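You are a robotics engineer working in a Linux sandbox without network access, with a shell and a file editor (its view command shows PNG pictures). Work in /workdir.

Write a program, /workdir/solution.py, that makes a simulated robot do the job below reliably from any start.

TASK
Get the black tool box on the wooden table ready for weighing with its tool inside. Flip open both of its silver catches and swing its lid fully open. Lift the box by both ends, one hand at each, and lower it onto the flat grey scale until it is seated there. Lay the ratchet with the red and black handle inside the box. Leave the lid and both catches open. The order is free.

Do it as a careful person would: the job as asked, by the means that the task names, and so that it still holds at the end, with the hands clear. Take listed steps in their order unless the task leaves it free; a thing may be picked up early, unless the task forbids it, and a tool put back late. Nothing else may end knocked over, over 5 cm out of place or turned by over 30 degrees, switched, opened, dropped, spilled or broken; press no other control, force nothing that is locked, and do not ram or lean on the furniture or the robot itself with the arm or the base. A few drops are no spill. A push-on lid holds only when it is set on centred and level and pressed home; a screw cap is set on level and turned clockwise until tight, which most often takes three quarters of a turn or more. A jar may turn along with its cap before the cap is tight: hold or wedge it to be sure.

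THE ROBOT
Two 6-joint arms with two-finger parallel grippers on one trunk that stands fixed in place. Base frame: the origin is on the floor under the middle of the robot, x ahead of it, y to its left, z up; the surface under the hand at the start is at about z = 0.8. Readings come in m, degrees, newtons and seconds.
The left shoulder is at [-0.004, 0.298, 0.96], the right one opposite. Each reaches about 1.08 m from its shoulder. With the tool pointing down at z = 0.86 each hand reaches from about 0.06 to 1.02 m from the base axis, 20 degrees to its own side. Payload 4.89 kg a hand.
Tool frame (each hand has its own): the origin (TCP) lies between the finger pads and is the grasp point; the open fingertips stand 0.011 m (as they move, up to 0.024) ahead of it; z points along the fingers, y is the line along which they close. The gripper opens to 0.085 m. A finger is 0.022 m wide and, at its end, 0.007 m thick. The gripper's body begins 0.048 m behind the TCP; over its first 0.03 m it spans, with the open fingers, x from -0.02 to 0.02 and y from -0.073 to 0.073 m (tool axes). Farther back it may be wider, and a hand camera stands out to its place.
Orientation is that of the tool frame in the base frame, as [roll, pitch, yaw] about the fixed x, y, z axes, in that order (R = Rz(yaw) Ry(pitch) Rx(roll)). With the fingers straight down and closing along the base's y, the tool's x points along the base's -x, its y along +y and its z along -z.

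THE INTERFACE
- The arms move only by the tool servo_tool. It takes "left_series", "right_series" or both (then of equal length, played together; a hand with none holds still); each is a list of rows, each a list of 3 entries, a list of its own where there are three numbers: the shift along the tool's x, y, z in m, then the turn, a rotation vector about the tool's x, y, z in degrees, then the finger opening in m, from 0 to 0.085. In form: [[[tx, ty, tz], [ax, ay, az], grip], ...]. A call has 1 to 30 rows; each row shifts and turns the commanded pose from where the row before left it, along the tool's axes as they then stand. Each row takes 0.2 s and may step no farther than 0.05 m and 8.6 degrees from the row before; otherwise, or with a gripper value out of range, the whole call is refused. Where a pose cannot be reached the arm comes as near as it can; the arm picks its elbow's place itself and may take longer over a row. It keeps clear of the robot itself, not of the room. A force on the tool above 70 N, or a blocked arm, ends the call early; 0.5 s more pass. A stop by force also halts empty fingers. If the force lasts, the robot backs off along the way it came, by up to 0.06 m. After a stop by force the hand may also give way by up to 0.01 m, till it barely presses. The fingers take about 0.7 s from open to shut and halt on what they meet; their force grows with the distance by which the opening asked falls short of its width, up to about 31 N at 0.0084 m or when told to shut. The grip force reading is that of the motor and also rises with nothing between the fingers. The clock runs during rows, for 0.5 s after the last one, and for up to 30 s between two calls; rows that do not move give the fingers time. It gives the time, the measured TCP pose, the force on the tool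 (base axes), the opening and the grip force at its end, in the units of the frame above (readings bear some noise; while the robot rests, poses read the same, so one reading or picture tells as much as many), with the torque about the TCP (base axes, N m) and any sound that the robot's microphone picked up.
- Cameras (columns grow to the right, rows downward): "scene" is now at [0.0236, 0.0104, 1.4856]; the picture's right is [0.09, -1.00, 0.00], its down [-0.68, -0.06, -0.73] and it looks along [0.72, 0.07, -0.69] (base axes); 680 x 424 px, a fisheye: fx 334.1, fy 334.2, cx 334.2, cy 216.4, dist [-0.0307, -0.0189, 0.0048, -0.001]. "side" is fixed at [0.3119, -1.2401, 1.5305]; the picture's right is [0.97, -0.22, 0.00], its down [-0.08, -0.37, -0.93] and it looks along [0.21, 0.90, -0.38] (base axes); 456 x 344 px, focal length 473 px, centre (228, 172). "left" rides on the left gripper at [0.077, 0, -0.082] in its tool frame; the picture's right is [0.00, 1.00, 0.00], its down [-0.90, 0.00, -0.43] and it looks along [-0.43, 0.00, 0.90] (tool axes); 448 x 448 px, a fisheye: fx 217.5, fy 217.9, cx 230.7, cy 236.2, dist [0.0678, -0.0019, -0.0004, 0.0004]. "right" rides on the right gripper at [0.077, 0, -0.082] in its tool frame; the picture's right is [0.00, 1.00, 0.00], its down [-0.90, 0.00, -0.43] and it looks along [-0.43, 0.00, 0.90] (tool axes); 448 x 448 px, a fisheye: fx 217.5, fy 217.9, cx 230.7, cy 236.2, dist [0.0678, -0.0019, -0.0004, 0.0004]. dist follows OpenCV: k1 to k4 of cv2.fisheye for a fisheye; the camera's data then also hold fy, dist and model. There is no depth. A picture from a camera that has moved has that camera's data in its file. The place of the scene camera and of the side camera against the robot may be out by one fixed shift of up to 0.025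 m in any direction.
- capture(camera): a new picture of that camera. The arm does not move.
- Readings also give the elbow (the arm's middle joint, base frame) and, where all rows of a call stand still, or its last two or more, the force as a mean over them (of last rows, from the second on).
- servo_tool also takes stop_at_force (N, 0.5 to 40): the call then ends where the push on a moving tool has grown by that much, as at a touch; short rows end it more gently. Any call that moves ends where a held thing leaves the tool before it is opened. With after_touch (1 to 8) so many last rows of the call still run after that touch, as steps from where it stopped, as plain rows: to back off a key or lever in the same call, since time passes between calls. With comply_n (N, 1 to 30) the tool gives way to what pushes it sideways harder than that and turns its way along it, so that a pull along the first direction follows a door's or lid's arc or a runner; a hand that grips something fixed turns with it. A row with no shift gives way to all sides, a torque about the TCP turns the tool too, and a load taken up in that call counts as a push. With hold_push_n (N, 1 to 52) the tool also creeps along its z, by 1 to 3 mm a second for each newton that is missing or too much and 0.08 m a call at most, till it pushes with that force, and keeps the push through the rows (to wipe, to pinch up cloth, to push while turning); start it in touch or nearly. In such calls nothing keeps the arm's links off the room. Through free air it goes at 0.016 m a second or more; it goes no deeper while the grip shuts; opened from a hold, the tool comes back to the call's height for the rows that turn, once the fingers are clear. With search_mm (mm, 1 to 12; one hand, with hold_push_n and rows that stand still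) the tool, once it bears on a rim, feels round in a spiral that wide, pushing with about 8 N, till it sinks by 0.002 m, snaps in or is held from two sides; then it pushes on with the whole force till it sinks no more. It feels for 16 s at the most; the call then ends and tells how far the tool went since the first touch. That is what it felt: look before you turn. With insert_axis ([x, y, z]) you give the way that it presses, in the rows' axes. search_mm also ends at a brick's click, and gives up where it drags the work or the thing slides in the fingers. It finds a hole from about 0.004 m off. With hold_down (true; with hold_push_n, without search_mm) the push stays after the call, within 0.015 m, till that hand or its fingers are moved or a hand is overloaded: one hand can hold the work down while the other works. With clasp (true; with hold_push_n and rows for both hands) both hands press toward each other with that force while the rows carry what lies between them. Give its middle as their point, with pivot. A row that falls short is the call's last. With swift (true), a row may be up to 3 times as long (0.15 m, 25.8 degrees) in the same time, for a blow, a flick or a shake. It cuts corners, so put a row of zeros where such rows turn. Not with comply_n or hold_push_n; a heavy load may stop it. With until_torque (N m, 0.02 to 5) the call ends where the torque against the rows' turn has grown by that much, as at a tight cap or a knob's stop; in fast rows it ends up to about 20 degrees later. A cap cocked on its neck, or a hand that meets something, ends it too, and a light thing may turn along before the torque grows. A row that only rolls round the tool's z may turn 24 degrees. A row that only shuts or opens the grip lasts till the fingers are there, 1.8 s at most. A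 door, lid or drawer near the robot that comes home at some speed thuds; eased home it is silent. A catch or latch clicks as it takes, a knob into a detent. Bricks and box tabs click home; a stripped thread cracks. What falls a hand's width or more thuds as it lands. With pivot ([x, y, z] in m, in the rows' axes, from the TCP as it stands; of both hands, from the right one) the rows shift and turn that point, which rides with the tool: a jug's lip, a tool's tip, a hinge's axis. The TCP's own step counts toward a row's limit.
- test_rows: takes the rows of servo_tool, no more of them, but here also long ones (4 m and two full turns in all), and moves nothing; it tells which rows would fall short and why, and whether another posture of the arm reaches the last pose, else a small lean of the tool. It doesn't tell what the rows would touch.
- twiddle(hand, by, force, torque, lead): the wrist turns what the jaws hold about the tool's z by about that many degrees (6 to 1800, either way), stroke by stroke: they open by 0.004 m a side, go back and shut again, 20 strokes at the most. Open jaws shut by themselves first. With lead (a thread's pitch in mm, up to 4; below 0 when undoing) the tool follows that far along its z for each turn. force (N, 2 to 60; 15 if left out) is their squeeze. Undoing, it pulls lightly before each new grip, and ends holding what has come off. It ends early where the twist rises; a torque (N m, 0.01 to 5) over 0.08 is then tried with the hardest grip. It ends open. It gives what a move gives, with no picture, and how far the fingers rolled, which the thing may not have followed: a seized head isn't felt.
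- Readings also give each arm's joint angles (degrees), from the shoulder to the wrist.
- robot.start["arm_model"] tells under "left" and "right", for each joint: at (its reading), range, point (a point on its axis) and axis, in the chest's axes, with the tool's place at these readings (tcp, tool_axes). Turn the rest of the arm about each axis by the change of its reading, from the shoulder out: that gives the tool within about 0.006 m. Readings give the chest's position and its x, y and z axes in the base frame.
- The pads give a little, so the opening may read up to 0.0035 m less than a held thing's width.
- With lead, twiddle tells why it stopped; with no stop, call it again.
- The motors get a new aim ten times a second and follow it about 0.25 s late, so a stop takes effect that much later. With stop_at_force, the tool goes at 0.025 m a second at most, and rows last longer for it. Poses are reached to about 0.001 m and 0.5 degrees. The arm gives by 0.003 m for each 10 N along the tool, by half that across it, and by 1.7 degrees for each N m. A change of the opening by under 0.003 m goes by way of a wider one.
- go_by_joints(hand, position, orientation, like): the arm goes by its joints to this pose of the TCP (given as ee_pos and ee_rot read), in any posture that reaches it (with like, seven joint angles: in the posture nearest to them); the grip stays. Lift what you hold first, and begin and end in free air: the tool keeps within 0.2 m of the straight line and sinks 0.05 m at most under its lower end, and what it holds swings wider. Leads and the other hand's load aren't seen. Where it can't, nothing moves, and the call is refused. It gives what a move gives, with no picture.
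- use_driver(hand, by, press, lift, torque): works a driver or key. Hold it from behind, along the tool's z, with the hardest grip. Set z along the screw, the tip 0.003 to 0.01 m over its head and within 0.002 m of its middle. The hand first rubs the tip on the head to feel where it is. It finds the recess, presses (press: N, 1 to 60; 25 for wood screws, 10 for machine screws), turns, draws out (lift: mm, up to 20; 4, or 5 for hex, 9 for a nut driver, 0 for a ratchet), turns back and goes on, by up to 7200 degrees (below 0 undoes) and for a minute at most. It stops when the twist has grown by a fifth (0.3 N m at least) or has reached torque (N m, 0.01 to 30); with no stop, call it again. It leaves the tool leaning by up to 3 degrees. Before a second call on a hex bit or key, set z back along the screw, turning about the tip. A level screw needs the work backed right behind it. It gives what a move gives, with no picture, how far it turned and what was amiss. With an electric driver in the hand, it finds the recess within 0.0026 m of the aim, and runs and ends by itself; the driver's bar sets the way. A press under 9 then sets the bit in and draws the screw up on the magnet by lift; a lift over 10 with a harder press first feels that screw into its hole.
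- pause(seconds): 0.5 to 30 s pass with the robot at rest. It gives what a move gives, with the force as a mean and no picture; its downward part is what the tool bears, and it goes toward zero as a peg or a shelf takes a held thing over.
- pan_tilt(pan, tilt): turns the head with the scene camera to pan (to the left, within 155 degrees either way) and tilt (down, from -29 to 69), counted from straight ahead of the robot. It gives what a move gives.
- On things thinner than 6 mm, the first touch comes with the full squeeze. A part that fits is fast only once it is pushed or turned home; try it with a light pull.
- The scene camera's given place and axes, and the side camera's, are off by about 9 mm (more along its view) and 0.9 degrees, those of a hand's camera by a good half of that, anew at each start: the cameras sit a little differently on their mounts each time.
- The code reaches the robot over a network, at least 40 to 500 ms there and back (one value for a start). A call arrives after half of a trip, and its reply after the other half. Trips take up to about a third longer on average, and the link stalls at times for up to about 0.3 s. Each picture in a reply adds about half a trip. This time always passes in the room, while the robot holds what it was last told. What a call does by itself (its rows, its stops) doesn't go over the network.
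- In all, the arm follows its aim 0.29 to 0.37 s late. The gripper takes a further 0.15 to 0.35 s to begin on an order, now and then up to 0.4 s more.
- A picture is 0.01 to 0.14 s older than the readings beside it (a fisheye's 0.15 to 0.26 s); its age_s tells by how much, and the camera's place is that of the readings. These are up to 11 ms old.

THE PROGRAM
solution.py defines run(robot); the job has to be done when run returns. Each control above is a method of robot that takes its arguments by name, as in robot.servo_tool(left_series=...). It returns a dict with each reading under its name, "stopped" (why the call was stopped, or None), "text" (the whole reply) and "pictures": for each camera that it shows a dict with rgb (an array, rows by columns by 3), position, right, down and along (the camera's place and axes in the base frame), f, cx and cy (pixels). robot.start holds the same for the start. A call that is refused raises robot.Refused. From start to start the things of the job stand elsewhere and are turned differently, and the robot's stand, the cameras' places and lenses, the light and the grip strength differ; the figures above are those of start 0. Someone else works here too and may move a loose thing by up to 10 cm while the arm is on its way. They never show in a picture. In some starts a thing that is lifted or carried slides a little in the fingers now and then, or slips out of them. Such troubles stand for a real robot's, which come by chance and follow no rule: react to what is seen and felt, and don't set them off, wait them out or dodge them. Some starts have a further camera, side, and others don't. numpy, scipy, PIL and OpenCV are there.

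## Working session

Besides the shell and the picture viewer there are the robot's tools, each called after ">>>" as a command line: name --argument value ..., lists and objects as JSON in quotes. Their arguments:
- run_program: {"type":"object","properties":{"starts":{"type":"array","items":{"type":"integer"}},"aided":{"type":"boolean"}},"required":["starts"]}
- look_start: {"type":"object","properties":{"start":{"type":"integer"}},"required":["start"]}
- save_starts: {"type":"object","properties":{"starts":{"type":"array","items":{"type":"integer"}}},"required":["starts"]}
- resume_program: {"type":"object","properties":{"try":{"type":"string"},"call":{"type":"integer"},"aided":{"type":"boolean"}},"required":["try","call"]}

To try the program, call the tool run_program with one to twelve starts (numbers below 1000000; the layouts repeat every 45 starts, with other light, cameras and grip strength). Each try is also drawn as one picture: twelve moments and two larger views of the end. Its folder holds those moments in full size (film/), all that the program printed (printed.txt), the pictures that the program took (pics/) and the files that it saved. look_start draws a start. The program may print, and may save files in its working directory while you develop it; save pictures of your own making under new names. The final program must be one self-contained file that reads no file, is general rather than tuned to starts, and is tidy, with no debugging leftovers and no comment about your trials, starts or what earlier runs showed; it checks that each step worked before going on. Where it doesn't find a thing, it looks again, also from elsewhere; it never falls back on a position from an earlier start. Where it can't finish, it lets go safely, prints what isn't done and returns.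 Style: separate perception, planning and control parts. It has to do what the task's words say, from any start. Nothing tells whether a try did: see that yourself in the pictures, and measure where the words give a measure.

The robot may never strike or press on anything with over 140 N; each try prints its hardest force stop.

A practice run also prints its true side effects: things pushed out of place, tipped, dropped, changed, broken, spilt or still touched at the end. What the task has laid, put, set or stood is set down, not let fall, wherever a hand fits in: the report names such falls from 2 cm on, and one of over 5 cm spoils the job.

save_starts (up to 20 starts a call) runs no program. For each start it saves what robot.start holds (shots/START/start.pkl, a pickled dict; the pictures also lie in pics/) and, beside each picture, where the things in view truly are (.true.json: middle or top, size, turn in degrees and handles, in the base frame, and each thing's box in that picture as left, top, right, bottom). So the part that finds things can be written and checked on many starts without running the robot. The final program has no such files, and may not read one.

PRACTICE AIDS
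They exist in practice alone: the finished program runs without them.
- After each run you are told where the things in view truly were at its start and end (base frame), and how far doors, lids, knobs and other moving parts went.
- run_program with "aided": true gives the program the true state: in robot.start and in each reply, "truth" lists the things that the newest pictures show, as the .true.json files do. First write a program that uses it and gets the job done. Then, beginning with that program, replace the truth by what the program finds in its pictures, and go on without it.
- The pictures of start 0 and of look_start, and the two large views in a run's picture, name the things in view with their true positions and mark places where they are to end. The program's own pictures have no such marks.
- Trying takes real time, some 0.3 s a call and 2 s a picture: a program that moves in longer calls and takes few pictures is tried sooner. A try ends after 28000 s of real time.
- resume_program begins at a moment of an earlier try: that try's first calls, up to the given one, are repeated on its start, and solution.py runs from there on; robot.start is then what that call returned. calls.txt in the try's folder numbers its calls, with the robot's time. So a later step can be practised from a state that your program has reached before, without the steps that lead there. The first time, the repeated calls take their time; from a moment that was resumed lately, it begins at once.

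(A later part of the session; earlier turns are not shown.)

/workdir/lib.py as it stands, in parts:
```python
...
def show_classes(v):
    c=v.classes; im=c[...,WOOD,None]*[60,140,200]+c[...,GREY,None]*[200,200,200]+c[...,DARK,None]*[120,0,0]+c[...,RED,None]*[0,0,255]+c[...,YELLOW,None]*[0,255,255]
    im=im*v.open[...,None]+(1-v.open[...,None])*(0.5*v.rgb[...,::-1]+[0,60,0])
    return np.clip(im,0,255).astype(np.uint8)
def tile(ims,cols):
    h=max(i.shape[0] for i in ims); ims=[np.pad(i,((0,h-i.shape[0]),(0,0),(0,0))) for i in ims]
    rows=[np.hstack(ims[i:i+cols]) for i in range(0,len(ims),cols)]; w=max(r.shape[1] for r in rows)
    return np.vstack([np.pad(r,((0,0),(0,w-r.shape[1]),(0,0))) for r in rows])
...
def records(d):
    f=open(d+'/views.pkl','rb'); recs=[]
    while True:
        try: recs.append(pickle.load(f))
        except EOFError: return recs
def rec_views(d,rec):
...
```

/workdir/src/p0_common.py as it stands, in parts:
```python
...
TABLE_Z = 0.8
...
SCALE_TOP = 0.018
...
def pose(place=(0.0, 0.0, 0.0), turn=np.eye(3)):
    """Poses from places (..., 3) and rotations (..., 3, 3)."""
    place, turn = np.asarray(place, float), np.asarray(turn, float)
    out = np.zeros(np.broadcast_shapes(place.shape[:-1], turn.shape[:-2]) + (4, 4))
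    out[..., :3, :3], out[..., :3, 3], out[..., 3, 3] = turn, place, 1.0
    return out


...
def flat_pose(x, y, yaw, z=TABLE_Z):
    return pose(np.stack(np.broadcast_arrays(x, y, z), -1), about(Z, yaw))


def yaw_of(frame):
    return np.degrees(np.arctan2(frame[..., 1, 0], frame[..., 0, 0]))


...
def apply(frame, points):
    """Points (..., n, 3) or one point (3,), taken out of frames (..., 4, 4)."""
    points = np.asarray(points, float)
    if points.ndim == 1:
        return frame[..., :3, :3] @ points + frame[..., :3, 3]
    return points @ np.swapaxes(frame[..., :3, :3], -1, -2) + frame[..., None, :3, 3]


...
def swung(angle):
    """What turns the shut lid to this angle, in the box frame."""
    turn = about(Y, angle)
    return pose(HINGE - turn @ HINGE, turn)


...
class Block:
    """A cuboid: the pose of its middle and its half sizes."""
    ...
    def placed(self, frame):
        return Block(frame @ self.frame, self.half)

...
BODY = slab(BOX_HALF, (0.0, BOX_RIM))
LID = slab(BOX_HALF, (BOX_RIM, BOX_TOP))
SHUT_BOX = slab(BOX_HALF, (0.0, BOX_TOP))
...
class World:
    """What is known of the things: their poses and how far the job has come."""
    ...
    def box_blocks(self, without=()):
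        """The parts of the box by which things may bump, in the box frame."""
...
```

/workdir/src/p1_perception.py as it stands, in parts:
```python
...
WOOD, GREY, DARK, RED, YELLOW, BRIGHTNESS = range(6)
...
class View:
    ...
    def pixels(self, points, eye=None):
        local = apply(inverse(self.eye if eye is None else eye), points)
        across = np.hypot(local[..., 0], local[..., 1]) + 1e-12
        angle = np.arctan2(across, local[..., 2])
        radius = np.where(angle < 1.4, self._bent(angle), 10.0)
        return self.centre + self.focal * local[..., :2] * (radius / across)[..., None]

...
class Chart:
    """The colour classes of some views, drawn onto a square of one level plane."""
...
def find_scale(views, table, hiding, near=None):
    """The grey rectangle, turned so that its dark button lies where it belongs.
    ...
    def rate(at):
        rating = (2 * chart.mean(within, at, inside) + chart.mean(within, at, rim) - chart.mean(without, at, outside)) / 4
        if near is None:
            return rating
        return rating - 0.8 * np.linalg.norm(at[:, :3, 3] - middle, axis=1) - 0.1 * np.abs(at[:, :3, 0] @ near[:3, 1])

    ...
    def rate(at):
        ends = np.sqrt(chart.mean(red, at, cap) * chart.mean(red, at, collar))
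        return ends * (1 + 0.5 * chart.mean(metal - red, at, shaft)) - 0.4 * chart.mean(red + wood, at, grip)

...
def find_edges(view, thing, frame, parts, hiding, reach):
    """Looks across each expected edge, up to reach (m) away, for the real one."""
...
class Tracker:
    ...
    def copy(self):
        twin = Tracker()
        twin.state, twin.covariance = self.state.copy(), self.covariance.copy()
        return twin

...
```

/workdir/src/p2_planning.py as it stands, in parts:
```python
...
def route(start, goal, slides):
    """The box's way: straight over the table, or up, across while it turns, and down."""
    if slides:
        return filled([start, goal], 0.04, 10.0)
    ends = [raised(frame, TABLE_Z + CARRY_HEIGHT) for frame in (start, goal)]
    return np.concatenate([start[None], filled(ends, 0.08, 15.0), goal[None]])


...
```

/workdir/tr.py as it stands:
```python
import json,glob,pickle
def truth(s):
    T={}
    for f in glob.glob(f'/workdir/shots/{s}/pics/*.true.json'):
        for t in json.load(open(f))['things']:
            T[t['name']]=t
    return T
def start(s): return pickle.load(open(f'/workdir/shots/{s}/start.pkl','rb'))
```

View /workdir/pics/a.png

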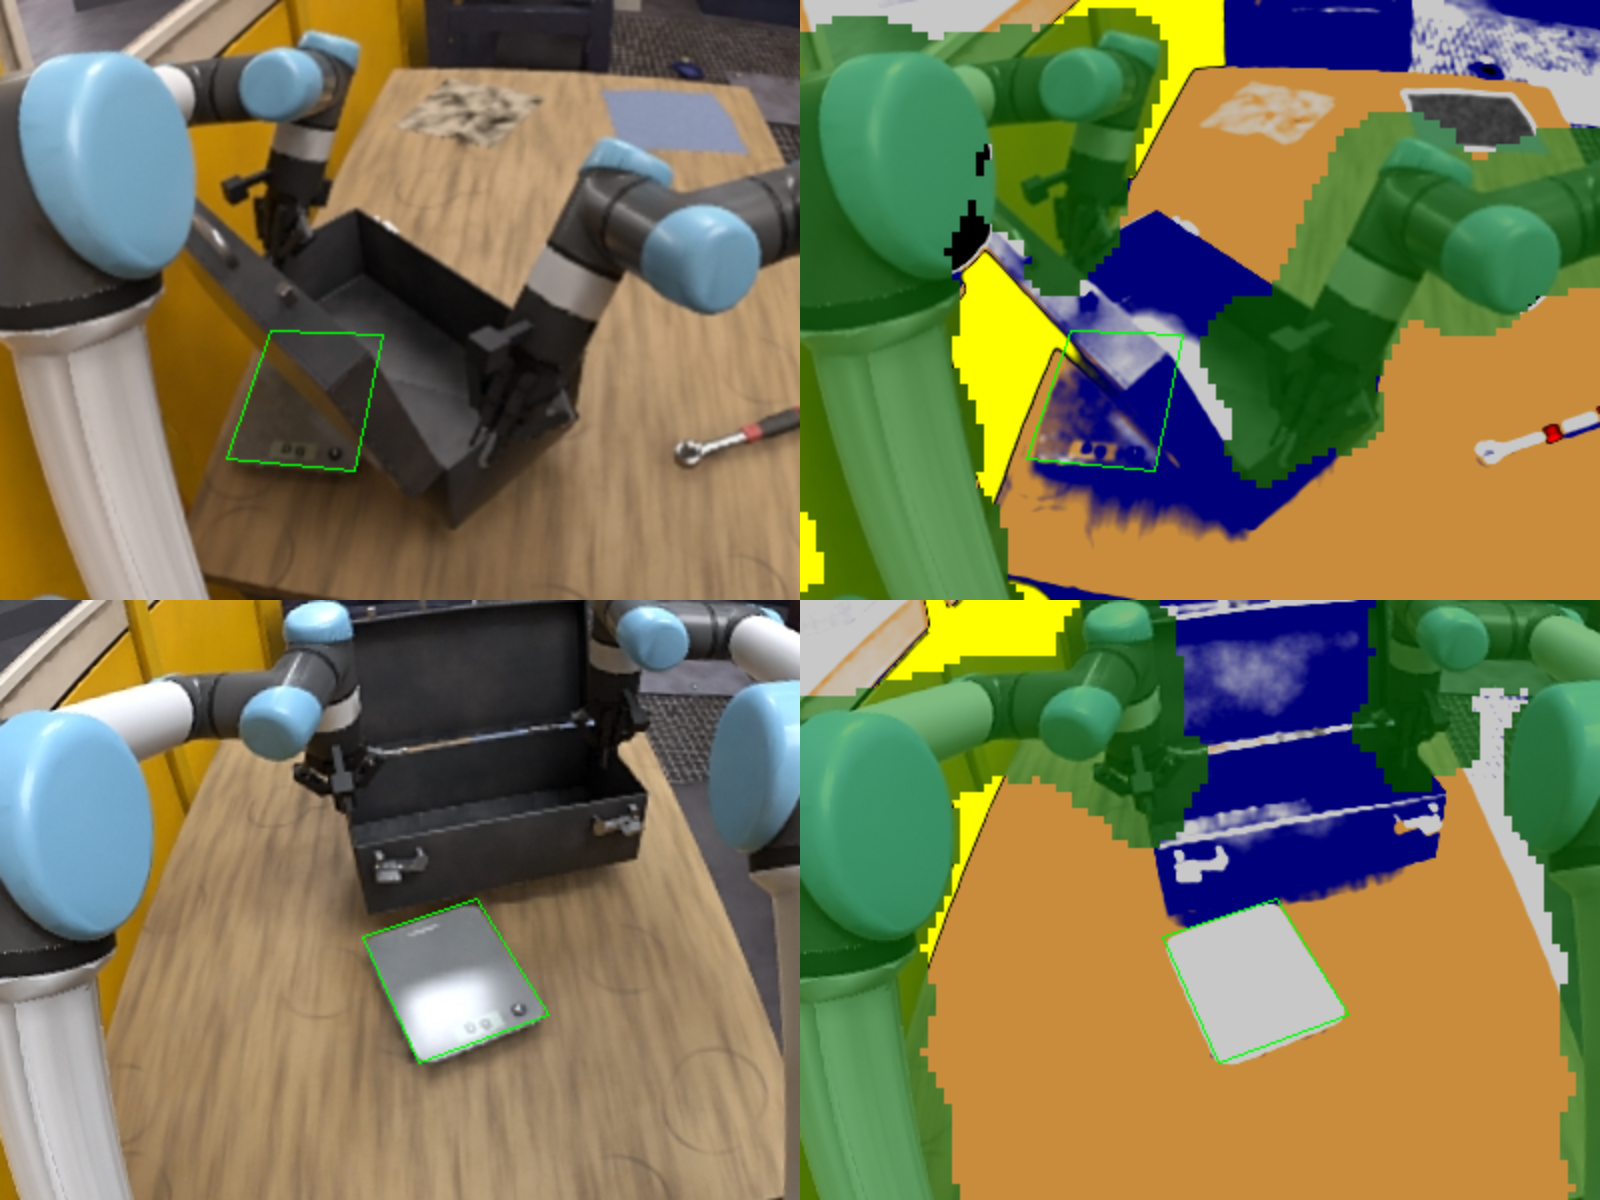

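```bash
cd /workdir; cat > t10.py <<'E'
from lib import *
d,n='runs/016_start80',75
rec=[r for r in records(d) if r['n']==n][0]; (v,),tr=rec_views(d,rec); w=World(**rec['world'])
goal=w.scale@flat_pose(0,0.01,112,SCALE_TOP); way=route(w.box,goal,False); st=way[2]
hiding=[Block(b.frame,b.half+0.01) for b in (b.placed(st) for b in w.box_blocks())]
_bf=best_fits
def best_fits(rate,places,yaws,step,count=1):
    r=_bf(rate,places,yaws,step,count); print(r)
    print([('%.3f'%x) for x in rate(np.array([w.scale@pose(y*Y) for y in np.arange(-0.02,0.05,0.005)]))])
    grid = np.array([(x, y, yaw) for x, y in places[:, :2] for yaw in yaws], float); ra=rate(flat_pose(*grid.T)); o=np.argsort(-ra)[:6]; print(np.c_[grid[o],ra[o]])
    return r
print(w.scale[:2,3],yaw_of(w.scale)); find_scale([v],w.table,hiding,w.scale)
ch=Chart([v],w.scale[:3,3],TABLE_Z+0.8*SCALE_TOP,0.3,0.003,hiding)
im=(ch.classes[:,GREY,None]*[200,200,200]+ch.classes[:,WOOD,None]*[60,140,200]+(~ch.seen)[:,None]*[0,120,0]).reshape(ch.size,ch.size,3).astype(np.uint8)
cv2.imwrite('pics/a.png',cv2.resize(im,None,fx=3,fy=3))
E
python3 t10.py;  for s in 83 73 74 75 77; do echo "=== $s"; grep -v Tracker.update runs/016_start$s/trace.txt | grep -B5 "SETBACK" | grep -v " pic \|Porter.leave" | cut -c1-170; done
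```

```text
[0.5417 0.0094] -69.40000000000002
=== 83
Eyes.search_ratchet -> True in=False (0.3706 -0.2936 -151.1)
  #47 t165 n11 r [ 0.339 -0.31   0.879] F[-0.1 -0.2 -0. ] M[-0.03  0.   -0.01] w0.0484 
Eyes.search_ratchet -> False in=False (0.3706 -0.2936 -151.1)
SETBACK the ratchet is not where it was
--
  #64 t221 n21 r [ 0.618 -0.099  1.012] F[ 0.3  0.4 -2.3] M[-0.02  0.02  0.01] w0.0155 
  #65 t226 n20 r [0.696 0.126 0.986] F[ 0.2  0.2 -2.4] M[ 0.01 -0.04 -0.01] w0.0155 
Eyes.follow_box -> True lid 105 (0.7126 0.1694 156.8) sp1.9
SETBACK the tool box has been moved
--
  #99 t336 n20 r [0.599 0.002 1.028] F[-0.2 -0.  -0. ] M[-0.02  0.    0.02] w0.0447 
Eyes.follow_box -> True lid 105 (0.7059 0.1510 157.4) sp1.1
SETBACK the tool box has been moved
=== 73
Porter.lower -> [0.05  0.049]
  #75 t209 n1 l [0.959 0.427 0.956] F[-0.  -0.2  0. ] M[-0.01 -0.02  0.  ] w0.0450 r [0.741 0.093 0.956] F[-0.1  0.1  0.1] M[0.02 0.01 0.01] w0.0450 
  #76 t210 n1 l [0.959 0.427 0.956] F[ 0.1 -0.1  0. ] M[-0.01  0.   -0.02] w0.0450 r [0.741 0.093 0.956] F[ 0.  -0.1 -0.2] M[0.01 0.   0.  ] w0.0450 
  #77 t213 n10 l [0.958 0.426 1.077] F[ 0.3 -0.3  0.2] M[ 0.   -0.01 -0.03] w0.0450 r [0.741 0.092 1.075] F[-0.2  0.3  0.2] M[ 0.   -0.01  0.  ] w0.0450 
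SETBACK the box is not borne by both hands
=== 74
Porter.lower -> [ 0.02 -0.  ]
  #58 t172 n1 l [ 0.916 -0.083  0.933] F[-0.7 -0.1  0.3] M[0.   0.02 0.01] w0.0448 r [ 0.549 -0.237  0.904] F[-0.2  0.2 -0.2] M[-0.01  0.01  0.  ] w0.0452 
  #59 t174 n1 l [ 0.916 -0.083  0.933] F[-0.  -0.4  0.2] M[-0.01 -0.01 -0.02] w0.0448 r [ 0.549 -0.237  0.904] F[ 0.1  0.2 -0. ] M[ 0.03 -0.01  0.  ] w0.0452 
  #60 t177 n10 l [ 0.916 -0.083  1.046] F[ 0.2  0.  -0.1] M[ 0.02  0.   -0.03] w0.0448 r [ 0.55  -0.239  1.024] F[-0.1  0.2  0.2] M[-0.01  0.    0.02] w0.0452 
SETBACK the box is not borne by both hands
--
Porter.lower -> [-0.     0.023]
  #88 t244 n1 l [ 0.915 -0.084  0.907] F[ 1.   0.9 -2.2] M[-0.01  0.04  0.01] w0.0449 r [ 0.551 -0.237  0.925] F[ 0.3 -0.3  1.3] M[ 0.01  0.   -0.01] w0.0447 ["left hand 
  #89 t245 n1 l [ 0.915 -0.084  0.906] F[-0.2  0.1  0.2] M[0.   0.   0.03] w0.0449 r [ 0.551 -0.237  0.925] F[-0.   0.2  0.4] M[ 0.   -0.04  0.  ] w0.0447 
  #90 t248 n10 l [ 0.921 -0.082  1.02 ] F[0.1 0.1 0.1] M[0.01 0.   0.01] w0.0449 r [ 0.552 -0.236  1.048] F[-0.   0.1  0.1] M[0.01 0.02 0.  ] w0.0447 
SETBACK the box is not borne by both hands
--
Porter.lower -> [0.    0.018]
  #116 t312 n1 l [ 0.914 -0.082  0.907] F[ 0.6  0.4 -1.2] M[ 0.   -0.01  0.  ] w0.0451 r [ 0.553 -0.241  0.924] F[-0.6 -0.3 -2. ] M[ 0.01 -0.01  0.  ] w0.0448 ["left hand
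  #117 t313 n1 l [ 0.914 -0.082  0.907] F[-0.   0.   0.6] M[-0.01  0.    0.03] w0.0451 r [ 0.553 -0.241  0.924] F[-0.1 -0.   0.4] M[0.   0.02 0.  ] w0.0448 
  #118 t316 n10 l [ 0.92  -0.081  1.025] F[-0.4 -0.   0.1] M[-0.01  0.    0.03] w0.0451 r [ 0.553 -0.241  1.046] F[-0.2 -0.1  0.2] M[ 0.01 -0.04 -0.02] w0.0448 
SETBACK the box is not borne by both hands
=== 75
Porter.lower -> [ 0.019 -0.   ]
  #87 t227 n1 l [0.7   0.401 0.923] F[-0.1  1.2  0. ] M[ 0.02  0.   -0.05] w0.0448 r [0.803 0.021 0.897] F[-0.4 -1.6  0.7] M[0.02 0.01 0.  ] w0.0449 
  #88 t228 n1 l [0.7   0.401 0.923] F[-0.  -0.   0.5] M[-0.03 -0.03  0.03] w0.0448 r [0.803 0.021 0.897] F[ 0.3  0.1 -0. ] M[0.   0.01 0.02] w0.0449 
  #89 t231 n10 l [0.7   0.402 1.047] F[-0.1 -0.2  0.3] M[ 0.01 -0.01 -0.03] w0.0448 r [0.802 0.02  1.02 ] F[-0.1 -0.2  0.3] M[-0.01 -0.02  0.01] w0.0449 
SETBACK the box is not borne by both hands
--
  #133 t336 n6 r [ 0.779 -0.176  0.829] F[ 0.3  0.2 -0.2] M[ 0.   -0.01 -0.01] w0.0322 
  #134 t338 n1 r [ 0.779 -0.176  0.829] F[-0.5  0.2  0.6] M[ 0.02  0.03 -0.07] w0.0159 
  #135 t340 n7 r [ 0.777 -0.177  0.845] F[ 0.  -0.1 -2.4] M[ 0.05  0.03 -0.02] w0.0159 
  #136 t341 n3 r [ 0.776 -0.177  0.88 ] F[-1.2 -0.8 -3.4] M[0.   0.   0.01] w0.0159 
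  #137 t345 n28 r [ 0.745 -0.223  1.044] F[-0.6  0.   1.2] M[ 0.01  0.   -0.01] w0.0004 ['stopped in row 12 (right hand): the held thing left the tool; the commanded pose
SETBACK a move was stopped: stopped in row 12 (right hand): the held thing left the tool; the commanded pose is now the measured one
=== 77
  #81 t228 n7 r [ 0.394 -0.142  0.843] F[-0.  -0.  -2.4] M[0.   0.   0.04] w0.0157 
  #82 t230 n3 r [ 0.394 -0.143  0.878] F[-0.1  1.1 -2.6] M[ 0.01 -0.03  0.01] w0.0157 
  #83 t237 n29 r [ 0.418 -0.088  0.984] F[ 0.3  0.3 -3.3] M[ 0.01 -0.01  0.  ] w0.0157 
  #84 t243 n29 r [ 0.402 -0.047  1.108] F[-0.4  1.1 -2.8] M[-0.04 -0.03  0.  ] w0.0157 
  #85 t246 n29 r [ 0.394 -0.041  1.139] F[ 0.   0.  -0.4] M[-0.04  0.01 -0.02] w0.0001 ['heard: thud', 'stopped in row 9 (right hand): the held thing left the tool; the c
SETBACK a move was stopped: stopped in row 9 (right hand): the held thing left the tool; the commanded pose is now the measured one
```

```bash
cd /workdir; sed -i 's/^print(w.scale/import lib; lib.best_fits=best_fits\nprint(w.scale/' t10.py; python3 t10.py; echo; echo == 73; grep -v Tracker.update runs/016_start73/trace.txt | grep -A8 Porter.take | head -10 | cut -c1-290; echo == 74; grep -v Tracker.update runs/016_start74/trace.txt | grep -A6 Porter.take | cut -c1-290; echo == 75;  grep -v Tracker.update runs/016_start75/trace.txt | grep -A12 Porter.take | sed -n 15,28p| cut -c1-290
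```

```text
[0.5417 0.0094] -69.40000000000002
[(np.float64(0.7489512396780688), np.float64(0.5711053693318506), np.float64(0.021859788997543747), np.float64(110.6))]
['0.640', '0.757', '0.779', '0.870', '0.907', '0.829', '0.781', '0.790', '0.716', '0.729', '0.743', '0.749', '0.753', '0.695', '0.672']
[[  0.5805   0.0207 110.       0.682 ]
 [  0.5605   0.0206 110.       0.6748]
 [  0.5405   0.0006 110.       0.6468]
 [  0.5405   0.0206 110.       0.6302]
 [  0.5405   0.0006 120.       0.6072]
 [  0.5405   0.0206 120.       0.6049]]

== 73
Porter.take
  #69 t198 n11 l [1.023 0.445 0.906] F[-0.   0.1  0.1] M[0.01 0.03 0.03] w0.0444 r [0.83  0.101 0.907] F[-0.2  0.4  0.1] M[-0.01  0.    0.01] w0.0451 
  #70 t199 n1 l [1.023 0.445 0.906] F[-0.5 -0.3 -0.1] M[ 0.02  0.03 -0.03] w0.0444 r [0.83  0.1   0.907] F[-0.5 -0.4 -0.2] M[ 0.    0.02 -0.01] w0.0451 
  #71 t200 n1 l [1.022 0.445 0.906] F[-0.7 -0.6  0.9] M[-1.31  0.24 -0.65] w0.0083 r [0.83  0.099 0.906] F[3.8 1.5 0.9] M[-1.02  1.24 -0.41] w0.0088 
  #72 t203 n9 l [1.021 0.444 0.92 ] F[-6.2 -4.1 -5.9] M[-1.12  0.71 -0.89] w0.0083 r [0.829 0.098 0.919] F[  6.4   4.  -18.8] M[-1.22  0.71 -0.55] w0.0079 
  #73 t205 n10 l [1.023 0.442 0.947] F[-5.5 -8.6 -6.6] M[-0.26  0.17 -0.05] w0.0045 r [0.829 0.1   0.948] F[  5.8   8.8 -17.4] M[-1.48  0.79 -0.18] w0.0121 
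  #74 t208 n12 l [0.959 0.427 0.957] F[-1.1 -1.2 -0.3] M[-0.01  0.01  0.03] w0.0000 r [0.741 0.093 0.956] F[-0.  -0.8 -1.2] M[0.   0.02 0.02] w0.0001 ['stopped in row 10 (right hand): the held thing left the tool; the commanded pose is now the measured one']
Porter.lower -> [0.05  0.049]
Porter.leave
--
== 74
Porter.take
  #48 t153 n11 l [ 0.917 -0.082  0.914] F[-0.  -0.1 -0.2] M[0.02 0.01 0.01] w0.0454 r [ 0.55  -0.238  0.904] F[-0.2  0.2  0.2] M[-0.03 -0.01 -0.03] w0.0449 
  #49 t154 n1 l [ 0.916 -0.084  0.912] F[0.2 0.2 0.3] M[-0.03  0.02 -0.03] w0.0454 r [ 0.551 -0.237  0.903] F[ 0.3 -0.5  0.6] M[ 0.02 -0.01  0.  ] w0.0449 
  #50 t156 n1 l [ 0.916 -0.084  0.912] F[1.  0.4 0.2] M[0.11 0.06 0.04] w0.0042 r [ 0.551 -0.237  0.903] F[-0.8 -0.   0. ] M[-0.04 -0.02 -0.05] w0.0041 
  #51 t159 n9 l [ 0.916 -0.084  0.933] F[0.4 0.4 1.4] M[-0.2   0.26  0.22] w0.0042 r [ 0.55  -0.237  0.918] F[  1.9   0.8 -14.4] M[-0.16  0.78 -0.06] w0.0041 
  #52 t161 n4 l [ 0.915 -0.084  0.933] F[-2.1  0.4  2.4] M[-0.14  0.27  0.09] w0.0042 r [ 0.549 -0.237  0.914] F[  2.1   1.  -13.4] M[-0.18  0.54 -0.07] w0.0041 
  #53 t163 n4 l [ 0.915 -0.084  0.933] F[-2.5 -0.5  2.4] M[-0.28  0.15  0.1 ] w0.0042 r [ 0.55  -0.238  0.912] F[ -1.8  -0.5 -11.2] M[-0.15  0.35 -0.14] w0.0041 
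--
Porter.take
  #72 t213 n11 l [ 0.914 -0.087  0.905] F[ 0.2 -0.  -0. ] M[0.01 0.01 0.  ] w0.0448 r [ 0.55  -0.235  0.903] F[-0.1 -0.  -0.1] M[0.02 0.   0.03] w0.0451 
  #73 t214 n1 l [ 0.915 -0.085  0.905] F[ 0.7 -0.6  0.2] M[0.01 0.01 0.  ] w0.0448 r [ 0.55  -0.237  0.904] F[ 0.8  0.4 -0.3] M[-0.05  0.    0.03] w0.0451 
  #74 t216 n1 l [ 0.914 -0.085  0.906] F[-0.3 -0.4  0. ] M[-0.47  0.72 -0.74] w0.0090 r [ 0.55  -0.237  0.904] F[-1.3 -0.7  0.3] M[0.06 0.06 0.01] w0.0043 
  #75 t219 n9 l [ 0.915 -0.084  0.925] F[ -1.6   1.4 -12. ] M[ 0.    0.71 -1.13] w0.0073 r [ 0.55  -0.237  0.927] F[-4.2 -2.3  4.2] M[ 0.21 -0.44  0.33] w0.0044 
  #76 t221 n4 l [ 0.915 -0.084  0.922] F[  2.    2.2 -10. ] M[-0.07  0.85 -1.15] w0.0073 r [ 0.551 -0.237  0.927] F[-1.8 -1.8  4.1] M[ 0.01 -0.43  0.27] w0.0044 
  #77 t223 n4 l [ 0.916 -0.084  0.92 ] F[ 4.   3.8 -8.4] M[-0.02  1.05 -1.17] w0.0073 r [ 0.552 -0.237  0.927] F[-0.3 -1.3  3.6] M[ 0.25 -0.27  0.42] w0.0043 
--
Porter.take
  #102 t285 n11 l [ 0.919 -0.081  0.909] F[-0.1  0.1 -0.2] M[-0.01 -0.02 -0.03] w0.0445 r [ 0.555 -0.239  0.903] F[-0.1  0.1 -0. ] M[-0.01  0.01 -0.04] w0.0445 
  #103 t287 n1 l [ 0.916 -0.084  0.906] F[ 0.2 -0.4 -0.2] M[-0.04  0.01  0.  ] w0.0445 r [ 0.554 -0.24   0.905] F[-0.7  0.4  0.7] M[0.   0.01 0.01] w0.0445 
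  #104 t288 n1 l [ 0.916 -0.084  0.906] F[ 0.5 -0.2  0.3] M[-0.41  0.72 -0.66] w0.0091 r [ 0.553 -0.24   0.905] F[-1.8 -0.8  0.2] M[0.05 0.06 0.18] w0.0040 
  #105 t291 n9 l [ 0.915 -0.083  0.922] F[  2.3   2.8 -11. ] M[-0.25  0.66 -1.03] w0.0074 r [ 0.553 -0.241  0.922] F[-3.1 -2.9 -3.1] M[ 0.18 -0.58  0.42] w0.0045 
  #106 t293 n4 l [ 0.915 -0.083  0.919] F[ 2.9  2.9 -9.6] M[-0.56  0.64 -0.92] w0.0074 r [ 0.553 -0.241  0.922] F[-2. -2. -1.] M[ 0.11 -0.37  0.36] w0.0038 
  #107 t295 n4 l [ 0.915 -0.083  0.917] F[ 3.8  2.9 -8.9] M[-0.36  0.97 -0.98] w0.0074 r [ 0.553 -0.241  0.922] F[-2.  -2.4 -0.5] M[-0.14 -0.42  0.51] w0.0038 
--
Porter.take
  #130 t353 n11 l [ 0.915 -0.08   0.913] F[-0.2 -0.2 -0.1] M[-0.01  0.02  0.  ] w0.0449 r [ 0.556 -0.243  0.903] F[0.4 0.1 0.1] M[-0.02  0.01  0.02] w0.0449 
  #131 t354 n1 l [ 0.916 -0.081  0.912] F[-0.1 -0.4  0.2] M[ 0.03 -0.01  0.03] w0.0449 r [ 0.554 -0.243  0.904] F[0.3 0.4 0.2] M[-0.03  0.01  0.03] w0.0449 
  #132 t356 n1 l [ 0.916 -0.081  0.912] F[-0.8 -0.4  0.1] M[0.07 0.15 0.03] w0.0039 r [ 0.554 -0.243  0.904] F[0.2 0.1 0.1] M[ 0.05 -0.03  0.19] w0.0039 
  #133 t359 n9 l [ 0.915 -0.081  0.931] F[  0.4   0.1 -11.5] M[ 0.11 -0.06 -0.11] w0.0039 r [ 0.554 -0.243  0.924] F[ -0.7   0.1 -10.8] M[-0.06 -0.07  0.15] w0.0039 
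  #134 t362 n10 l [ 0.915 -0.082  0.957] F[  1.6   0.5 -11.2] M[ 0.14  0.06 -0.02] w0.0039 r [ 0.554 -0.243  0.952] F[ -1.7  -0.2 -11.4] M[-0.1   0.03  0.19] w0.0039 
  #135 t366 n12 l [ 0.841 -0.038  0.958] F[  1.9   0.8 -11. ] M[0.03 0.07 0.04] w0.0039 r [ 0.494 -0.23   0.951] F[ -2.4  -0.4 -11.5] M[-0.01  0.08  0.24] w0.0039 
== 75
Porter.take
  #74 t205 n11 l [0.699 0.404 0.902] F[-0.2  0.1  0.2] M[0.   0.02 0.01] w0.0453 r [0.803 0.02  0.907] F[ 0.3 -0.1 -0.1] M[-0.02  0.01 -0.03] w0.0453 
  #75 t206 n1 l [0.701 0.402 0.904] F[ 0.1 -0.3  0.7] M[0.01 0.02 0.01] w0.0453 r [0.803 0.02  0.903] F[ 0.3 -0.9 -0.5] M[-0.02 -0.03  0.01] w0.0453 
  #76 t208 n1 l [0.701 0.402 0.904] F[0.1 0.2 0.3] M[-0.1   0.38  0.06] w0.0042 r [0.803 0.02  0.903] F[ 0.3 -0.5  0.4] M[ 0.08 -0.43  0.08] w0.0040 
  #77 t211 n9 l [0.7   0.403 0.923] F[-1.2  3.3 -0. ] M[-0.77  0.36 -0.06] w0.0042 r [0.803 0.02  0.92 ] F[  0.5  -2.6 -15.3] M[-0.91 -0.39  0.19] w0.0040 
  #78 t212 n4 l [0.7   0.402 0.923] F[-1.   2.7  0.1] M[-0.43 -0.4  -0.06] w0.0042 r [0.803 0.02  0.917] F[  0.8  -3.8 -14. ] M[-0.72 -0.22  0.03] w0.0040 
  #79 t214 n4 l [0.7   0.402 0.923] F[-0.2  2.2  0.5] M[-0.35  0.04  0.06] w0.0042 r [0.803 0.02  0.914] F[  0.4  -4.  -13.2] M[-0.62  0.11  0.16] w0.0040 
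  #80 t216 n4 l [0.7   0.402 0.923] F[-0.4  3.1  1.1] M[-0.19  0.19 -0.01] w0.0042 r [0.804 0.02  0.91 ] F[  0.7  -5.8 -12.1] M[-0.35  0.28  0.09] w0.0040 
  #81 t217 n4 l [0.7   0.402 0.923] F[-0.3  2.6  1. ] M[-0.08 -0.06  0.02] w0.0042 r [0.803 0.02  0.908] F[  0.5  -4.8 -11.4] M[-0.25  0.28  0.12] w0.0040 
  #82 t219 n4 l [0.7   0.402 0.923] F[-0.5  2.6  0.6] M[ 0.1  -0.24  0.04] w0.0042 r [0.804 0.02  0.904] F[  0.8  -6.1 -10.6] M[-0.15  0.03  0.15] w0.0040 
  #83 t220 n4 l [0.7   0.402 0.923] F[-0.2  3.1  0.6] M[ 0.12 -0.15  0.05] w0.0042 r [0.803 0.02  0.904] F[ 0.6 -6.4 -4.2] M[-0.31  0.37  0.15] w0.0040 
  #84 t222 n4 l [0.7   0.402 0.923] F[-0.1  3.5  0.7] M[-0.04  0.45  0.05] w0.0042 r [0.803 0.02  0.904] F[ 0.4 -6.6 -4. ] M[-0.1  -0.33  0.12] w0.0040 
  #85 t224 n4 l [0.7   0.402 0.923] F[-0.1  3.5  0.7] M[ 0.17 -0.41  0.07] w0.0042 r [0.803 0.02  0.904] F[ 1.  -6.8 -2.4] M[-0.32  0.39  0.16] w0.0040 
--
```

View /workdir/pics/a.png

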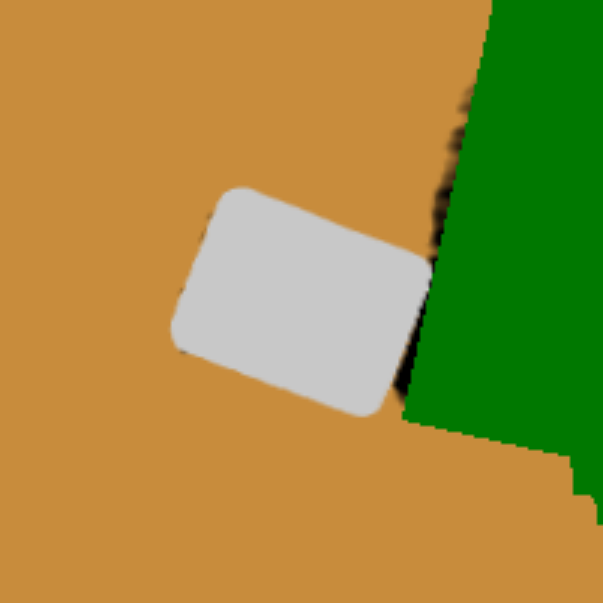

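```bash
cd /workdir; grep -h '"left hand\|"right hand' runs/016_start74/trace.txt | cut -c150-400 | head -3; cat > t11.py <<'E'
import re,glob,sys
for d in sorted(sum((glob.glob('runs/%s_start*'%k) for k in sys.argv[1:]),[])):
    L=[l for l in open(d+'/trace.txt').read().split('\n') if 'Tracker' not in l and ' pic ' not in l and not l.startswith('Eyes')]
    for i,l in enumerate(L):
        if l.startswith('Porter.take'):
            j=next(k for k in range(i,len(L)) if L[k].startswith('Porter.lower') or L[k].startswith('SETBACK'))
            def f(l): return [(float(w),[float(x) for x in F.split()],[float(x) for x in M.split()]) for F,M,w in re.findall(r'F\[([^\]]*)\] M\[([^\]]*)\] w(\S+)',l)]
            g=f(L[i+3])
            if len(g)<2 or g[0][0]>0.05: continue
            a=f(L[i+4]); bad=any('SETBACK the box' in x for x in L[j:j+7])
            n=lambda v: sum(x*x for x in v)**.5
            print(d[5:].ljust(13),'w %.1f %.1f'%(g[0][0]*1e3,g[1][0]*1e3),'M %.2f %.2f'%(n(g[0][2]),n(g[1][2])),'lift F %5.1f %5.1f'%(a[0][1][2],a[1][1][2]),L[j][16:].ljust(16),'BAD' if bad else '', 'left-tool' if any('left the tool' in x for x in L[i:j]) else '')
E
python3 t11.py 012 013 015 016 | grep -v "016_start72.*\[ *0.00"
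```

```text
 w0.0447 ["left hand out of reach, approached as far as the arm can: row 1 (row 1: the arm can't take that pose from this"]
] w0.0448 ["left hand out of reach, approached as far as the arm can: row 1 (row 1: the arm can't take that pose from this"]
012_start0    w 3.7 4.1 M 0.14 0.07 lift F -10.8 -10.9 [0.018 0.018]     
012_start23   w 4.3 3.8 M 0.14 1.06 lift F -12.8 -11.9 [0.023 0.028]     
012_start31   w 4.1 4.0 M 0.14 0.18 lift F -11.1 -10.9 [0.03  0.018]     
012_start39   w 4.0 4.0 M 0.18 0.28 lift F -12.0 -12.8 [0.018 0.018]     
012_start40   w 4.1 4.2 M 0.27 0.50 lift F -12.4 -12.3 [0.017 0.017]     
012_start43   w 3.7 3.8 M 0.30 0.30 lift F -11.1 -11.1 [0.019 0.018]     
012_start7    w 3.8 3.7 M 0.35 0.31 lift F -12.2 -12.4 [-0.  0.]         
012_start7    w 8.8 15.6 M 1.39 1.64 lift F  -5.8 -18.6 [0.02  0.015]     
013_start1    w 3.6 4.0 M 0.15 0.23 lift F -12.1 -12.4 [0.019 0.019]     
013_start11   w 9.1 4.2 M 1.45 0.19 lift F  -7.7 -14.4 [0.019 0.018]     
013_start17   w 8.7 8.8 M 1.68 1.68 lift F  -5.2 -19.7 [0.023 0.016]     
013_start19   w 9.1 3.9 M 1.23 0.19 lift F  -8.8 -13.5 [0.    0.005]     
013_start19   w 4.2 4.2 M 0.05 0.10 lift F -12.4 -12.2 [0.018 0.024]     
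013_start25   w 3.8 3.8 M 0.11 0.20 lift F -12.5 -12.5 [0.017 0.018]     
013_start37   w 4.0 3.9 M 0.09 0.05 lift F -12.2 -12.1 [0.018 0.017]     
013_start5    w 17.9 9.1 M 0.90 0.94 lift F  -7.9 -13.9 [0.001 0.001]     
013_start5    w 3.9 4.4 M 0.26 0.11 lift F -12.2 -12.4 [0.047 0.003]    BAD left-tool
013_start5    w 3.7 3.9 M 0.32 0.27 lift F -13.5 -11.1 [0.018 0.023]     
013_start8    w 3.9 3.9 M 0.32 0.16 lift F -12.7 -11.6 [0. 0.]           
013_start8    w 15.5 16.1 M 1.36 1.42 lift F -12.6 -11.8 [0.018 0.019]     
015_start60   w 3.6 3.9 M 0.10 0.05 lift F -12.5 -12.1 [0.018 0.018]     
015_start61   w 3.9 4.1 M 0.12 0.28 lift F -11.9 -12.3 [0.018 0.019]     
015_start62   w 3.9 15.6 M 0.06 1.63 lift F  -9.5 -15.5 [0.019 0.017]     
015_start64   w 9.6 4.0 M 1.04 0.25 lift F  -9.3 -13.0 [-0.001  0.008]   
015_start64   w 15.6 3.7 M 0.91 0.20 lift F -11.9  -6.0 [0.001 0.015]    BAD 
015_start64   w 4.1 8.5 M 0.16 1.04 lift F -10.0 -14.2 [0.021 0.018]     
015_start65   w 3.8 3.9 M 0.22 0.13 lift F -12.7 -11.9 [0.049 0.007]    BAD left-tool
015_start65   w 3.9 4.1 M 0.14 0.08 lift F -12.7 -12.0 [0.018 0.019]     
015_start67   w 4.1 4.1 M 0.15 0.15 lift F -11.2 -11.2 [0.018 0.017]     
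015_start68   w 9.3 9.6 M 1.24 1.22 lift F -12.4 -12.2 [0.021 0.018]     
015_start69   w 4.0 4.1 M 0.25 0.29 lift F -12.1 -12.2 [0.018 0.019]     
015_start70   w 4.1 3.8 M 0.21 0.50 lift F -12.4 -12.0 [0.018 0.018]     
016_start72   w 4.0 4.1 M 0.16 0.07 lift F -10.8 -11.5 [0.046 0.02 ]    BAD left-tool
016_start72   w 4.2 4.1 M 0.13 0.16 lift F -11.0 -11.1 [0.018 0.028]     
016_start72   w 4.1 4.2 M 0.13 0.09 lift F -11.1 -10.8 [0.021 0.019]     
016_start72   w 4.2 3.7 M 0.22 0.23 lift F -10.9 -11.4 [0.026 0.019]     
016_start72   w 4.2 3.9 M 0.14 0.16 lift F -10.8 -11.4 [0.025 0.025]     
016_start72   w 4.2 3.9 M 0.07 0.13 lift F -10.9 -11.3 [0.019 0.026]     
016_start72   w 4.2 3.9 M 0.24 0.25 lift F  -7.2 -14.8 [0.02  0.004]     
016_start72   w 3.9 4.2 M 0.12 0.21 lift F -11.3 -11.0 [0.025 0.029]     
016_start72   w 4.2 3.9 M 0.27 0.22 lift F -10.8 -11.4 [0.024 0.025]     
016_start73   w 8.3 8.8 M 1.48 1.66 lift F  -5.9 -18.8 [0.05  0.049]    BAD left-tool
016_start73   w 4.0 4.1 M 0.15 0.09 lift F -12.0 -12.4 [0.019 0.021]     
016_start74   w 4.2 4.1 M 0.13 0.07 lift F   1.4 -14.4 [ 0.02 -0.  ]    BAD 
016_start74   w 9.0 4.3 M 1.13 0.09 lift F -12.0   4.2 [-0.     0.023]  BAD 
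016_start74   w 9.1 4.0 M 1.06 0.20 lift F -11.0  -3.1 [0.    0.018]    BAD 
016_start74   w 3.9 3.9 M 0.17 0.20 lift F -11.5 -10.8 [0.026 0.022]     
016_start75   w 4.2 4.0 M 0.40 0.44 lift F  -0.0 -15.3 [ 0.019 -0.   ]  BAD 
016_start75   w 3.9 4.1 M 0.49 0.44 lift F -11.6 -10.8 [0.018 0.016]     
016_start76   w 4.1 3.9 M 0.08 0.30 lift F -12.6 -12.0 [0.019 0.018]     
016_start77   w 3.8 4.0 M 0.33 0.27 lift F -11.0 -11.2 [0.026 0.019]     
016_start77   w 4.2 3.9 M 0.12 0.06 lift F -11.0 -11.3 [ 0.013 -0.   ]   
016_start77   w 4.1 4.1 M 0.09 0.17 lift F -12.3 -12.2 [0.022 0.022]     
016_start79   w 3.9 3.9 M 0.30 0.34 lift F -11.2 -11.0 [0.018 0.018]     
016_start80   w 4.2 4.0 M 0.37 0.43 lift F -12.4 -12.2 [-0.001  0.   ]   
016_start80   w 4.0 4.2 M 0.20 0.23 lift F -12.0 -12.6 [0.018 0.018]     
016_start82   w 8.7 4.4 M 1.70 0.20 lift F -16.4  -8.5 [0.018 0.023]     
016_start83   w 4.1 4.0 M 0.13 0.25 lift F -12.5 -12.2 [0.019 0.019]     
```

```bash
cd /workdir; grep "Eyes\|Tracker\|SETBACK\|pic\|Job\|Skills" runs/016_start83/trace.txt | cut -c1-110 | sed -n 20,125p | paste - - | cut -c1-200; cat > t12.py <<'E'
from lib import *
d=sys.argv[1]; ims=[]
for n in map(int,sys.argv[2:]):
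    rec=[r for r in records(d) if r['n']==n][0]; vs,tr=rec_views(d,rec); w=World(**rec['world'])
    for v in vs:
        a=v.rgb[...,::-1].astype(np.uint8).copy(); b=show_classes(v); k=2
        a=cv2.resize(a,None,fx=k,fy=k); b=cv2.resize(b,None,fx=k,fy=k)
        parts=[BODY,LID.placed(swung(w.lid))] if w.lid else [SHUT_BOX]
        e=find_edges(v,'box',w.box,parts,[p.placed(w.box) for p in parts],0.025)
        for im in (a,b):
            for p,q in zip(v.pixels(apply(w.box,e.points)),e.pixels):
                cv2.line(im,tuple(map(int,p*k+.5)),tuple(map(int,q*k+.5)),(0,0,255),1); cv2.circle(im,tuple(map(int,p*k+.5)),2,(0,255,0),-1)
        ims+=[i[:760,:] if v.camera!='scene' else i[:760,230:1126] for i in (a,b)]
cv2.imwrite('pics/a.png',tile(ims,2))
E
python3 t12.py runs/016_start83 67
```

```text
  #18 pic right	Tracker.update -> 221 0.92
Tracker.update -> 220 0.92	Eyes.follow_box -> True lid 0 (0.7049 0.1520 157.7) sp0.5
Eyes.search_scale -> True (0.3497 -0.0177 86.2)	Eyes.search_ratchet -> True in=False (0.3734 -0.2912 -149.6)
Job.open_box	  #20 pic left
Tracker.update -> 25 1.00	Tracker.update -> 25 1.00
Eyes.follow_box -> True lid 0 (0.7049 0.1520 157.7) sp0.5	Skills.flip_catch left
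  #28 pic right	Tracker.update -> 50 0.77
Tracker.update -> 46 0.70	Eyes.follow_box -> True lid 0 (0.7049 0.1520 157.6) sp0.5
Skills.flip_catch right	  #35 pic right
Tracker.update -> 51 0.89	Tracker.update -> 49 0.92
Eyes.follow_box -> True lid 0 (0.7049 0.1519 157.7) sp0.5	Skills.open_lid right
  #43 pic right	  #44 pic scene
Tracker.update -> 117 0.72	Tracker.update -> 131 0.82
Eyes.follow_box -> True lid 105 (0.7049 0.1514 157.8) sp1.1	Job.put_ratchet_in
  #46 pic right	Eyes.search_ratchet -> True in=False (0.3706 -0.2936 -151.1)
  #48 pic right	Eyes.search_ratchet -> False in=False (0.3706 -0.2936 -151.1)
SETBACK the ratchet is not where it was	Job.let_go
Job.survey	  #52 pic scene
  #53 pic left	  #54 pic right
Tracker.update -> 25 0.23	Tracker.update -> 55 0.52
Tracker.update -> 22 0.20	Tracker.update -> 72 0.56
Tracker.update -> 21 0.18	Tracker.update -> 39 0.34
Tracker.update -> 39 0.31	Tracker.update -> 89 0.64
Eyes.search_box -> True lid 105 (0.7068 0.1511 157.2) sp1.8	Eyes.search_scale -> True (0.3496 -0.0177 86.2)
Eyes.search_ratchet -> True in=False (0.4619 -0.3270 -169.9)	Job.put_ratchet_in
  #56 pic right	Eyes.search_ratchet -> True in=False (0.4646 -0.3270 -168.0)
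  #58 pic right	Eyes.search_ratchet -> True in=False (0.4648 -0.3270 -168.4)
Skills.pick right	  #66 pic right
  #67 pic scene	Tracker.update -> 79 0.73
Eyes.follow_box -> True lid 105 (0.7126 0.1694 156.8) sp1.9	SETBACK the tool box has been moved
Job.let_go	Job.survey
  #74 pic scene	  #75 pic left
  #76 pic right	Tracker.update -> 25 0.22
Tracker.update -> 54 0.59	Tracker.update -> 24 0.21
Tracker.update -> 76 0.61	Tracker.update -> 26 0.22
Tracker.update -> 33 0.24	Tracker.update -> 42 0.34
Tracker.update -> 72 0.56	Eyes.search_box -> True lid 105 (0.7124 0.1687 156.6) sp2.1
Eyes.search_scale -> True (0.3496 -0.0177 86.2)	Eyes.search_ratchet -> False in=False (0.4648 -0.3270 -168.4)
  #78 pic left	Eyes.search_scale -> True (0.3496 -0.0177 86.2)
Eyes.search_ratchet -> True in=True (0.7094 0.1565 -113.2)	Job.put_ratchet_in
  #81 pic right	Eyes.search_ratchet -> True in=True (0.7099 0.1545 -111.7)
  #83 pic right	Eyes.search_ratchet -> True in=True (0.7103 0.1567 -112.1)
Skills.pick right	  #90 pic right
  #91 pic scene	Tracker.update -> 72 0.72
Tracker.update -> 69 0.74	Eyes.follow_box -> True lid 105 (0.7118 0.1687 156.6) sp1.6
Skills.lay right	  #97 pic right
Eyes.search_ratchet -> True in=True (0.7010 0.1447 -110.6)	Job.carry
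  #100 pic scene	  #101 pic left
  #102 pic right	Tracker.update -> 95 0.56
Eyes.follow_box -> True lid 105 (0.7059 0.1510 157.4) sp1.1	SETBACK the tool box has been moved
Job.let_go	Job.survey
  #106 pic scene	  #107 pic left
  #108 pic right	Tracker.update -> 20 0.19
```

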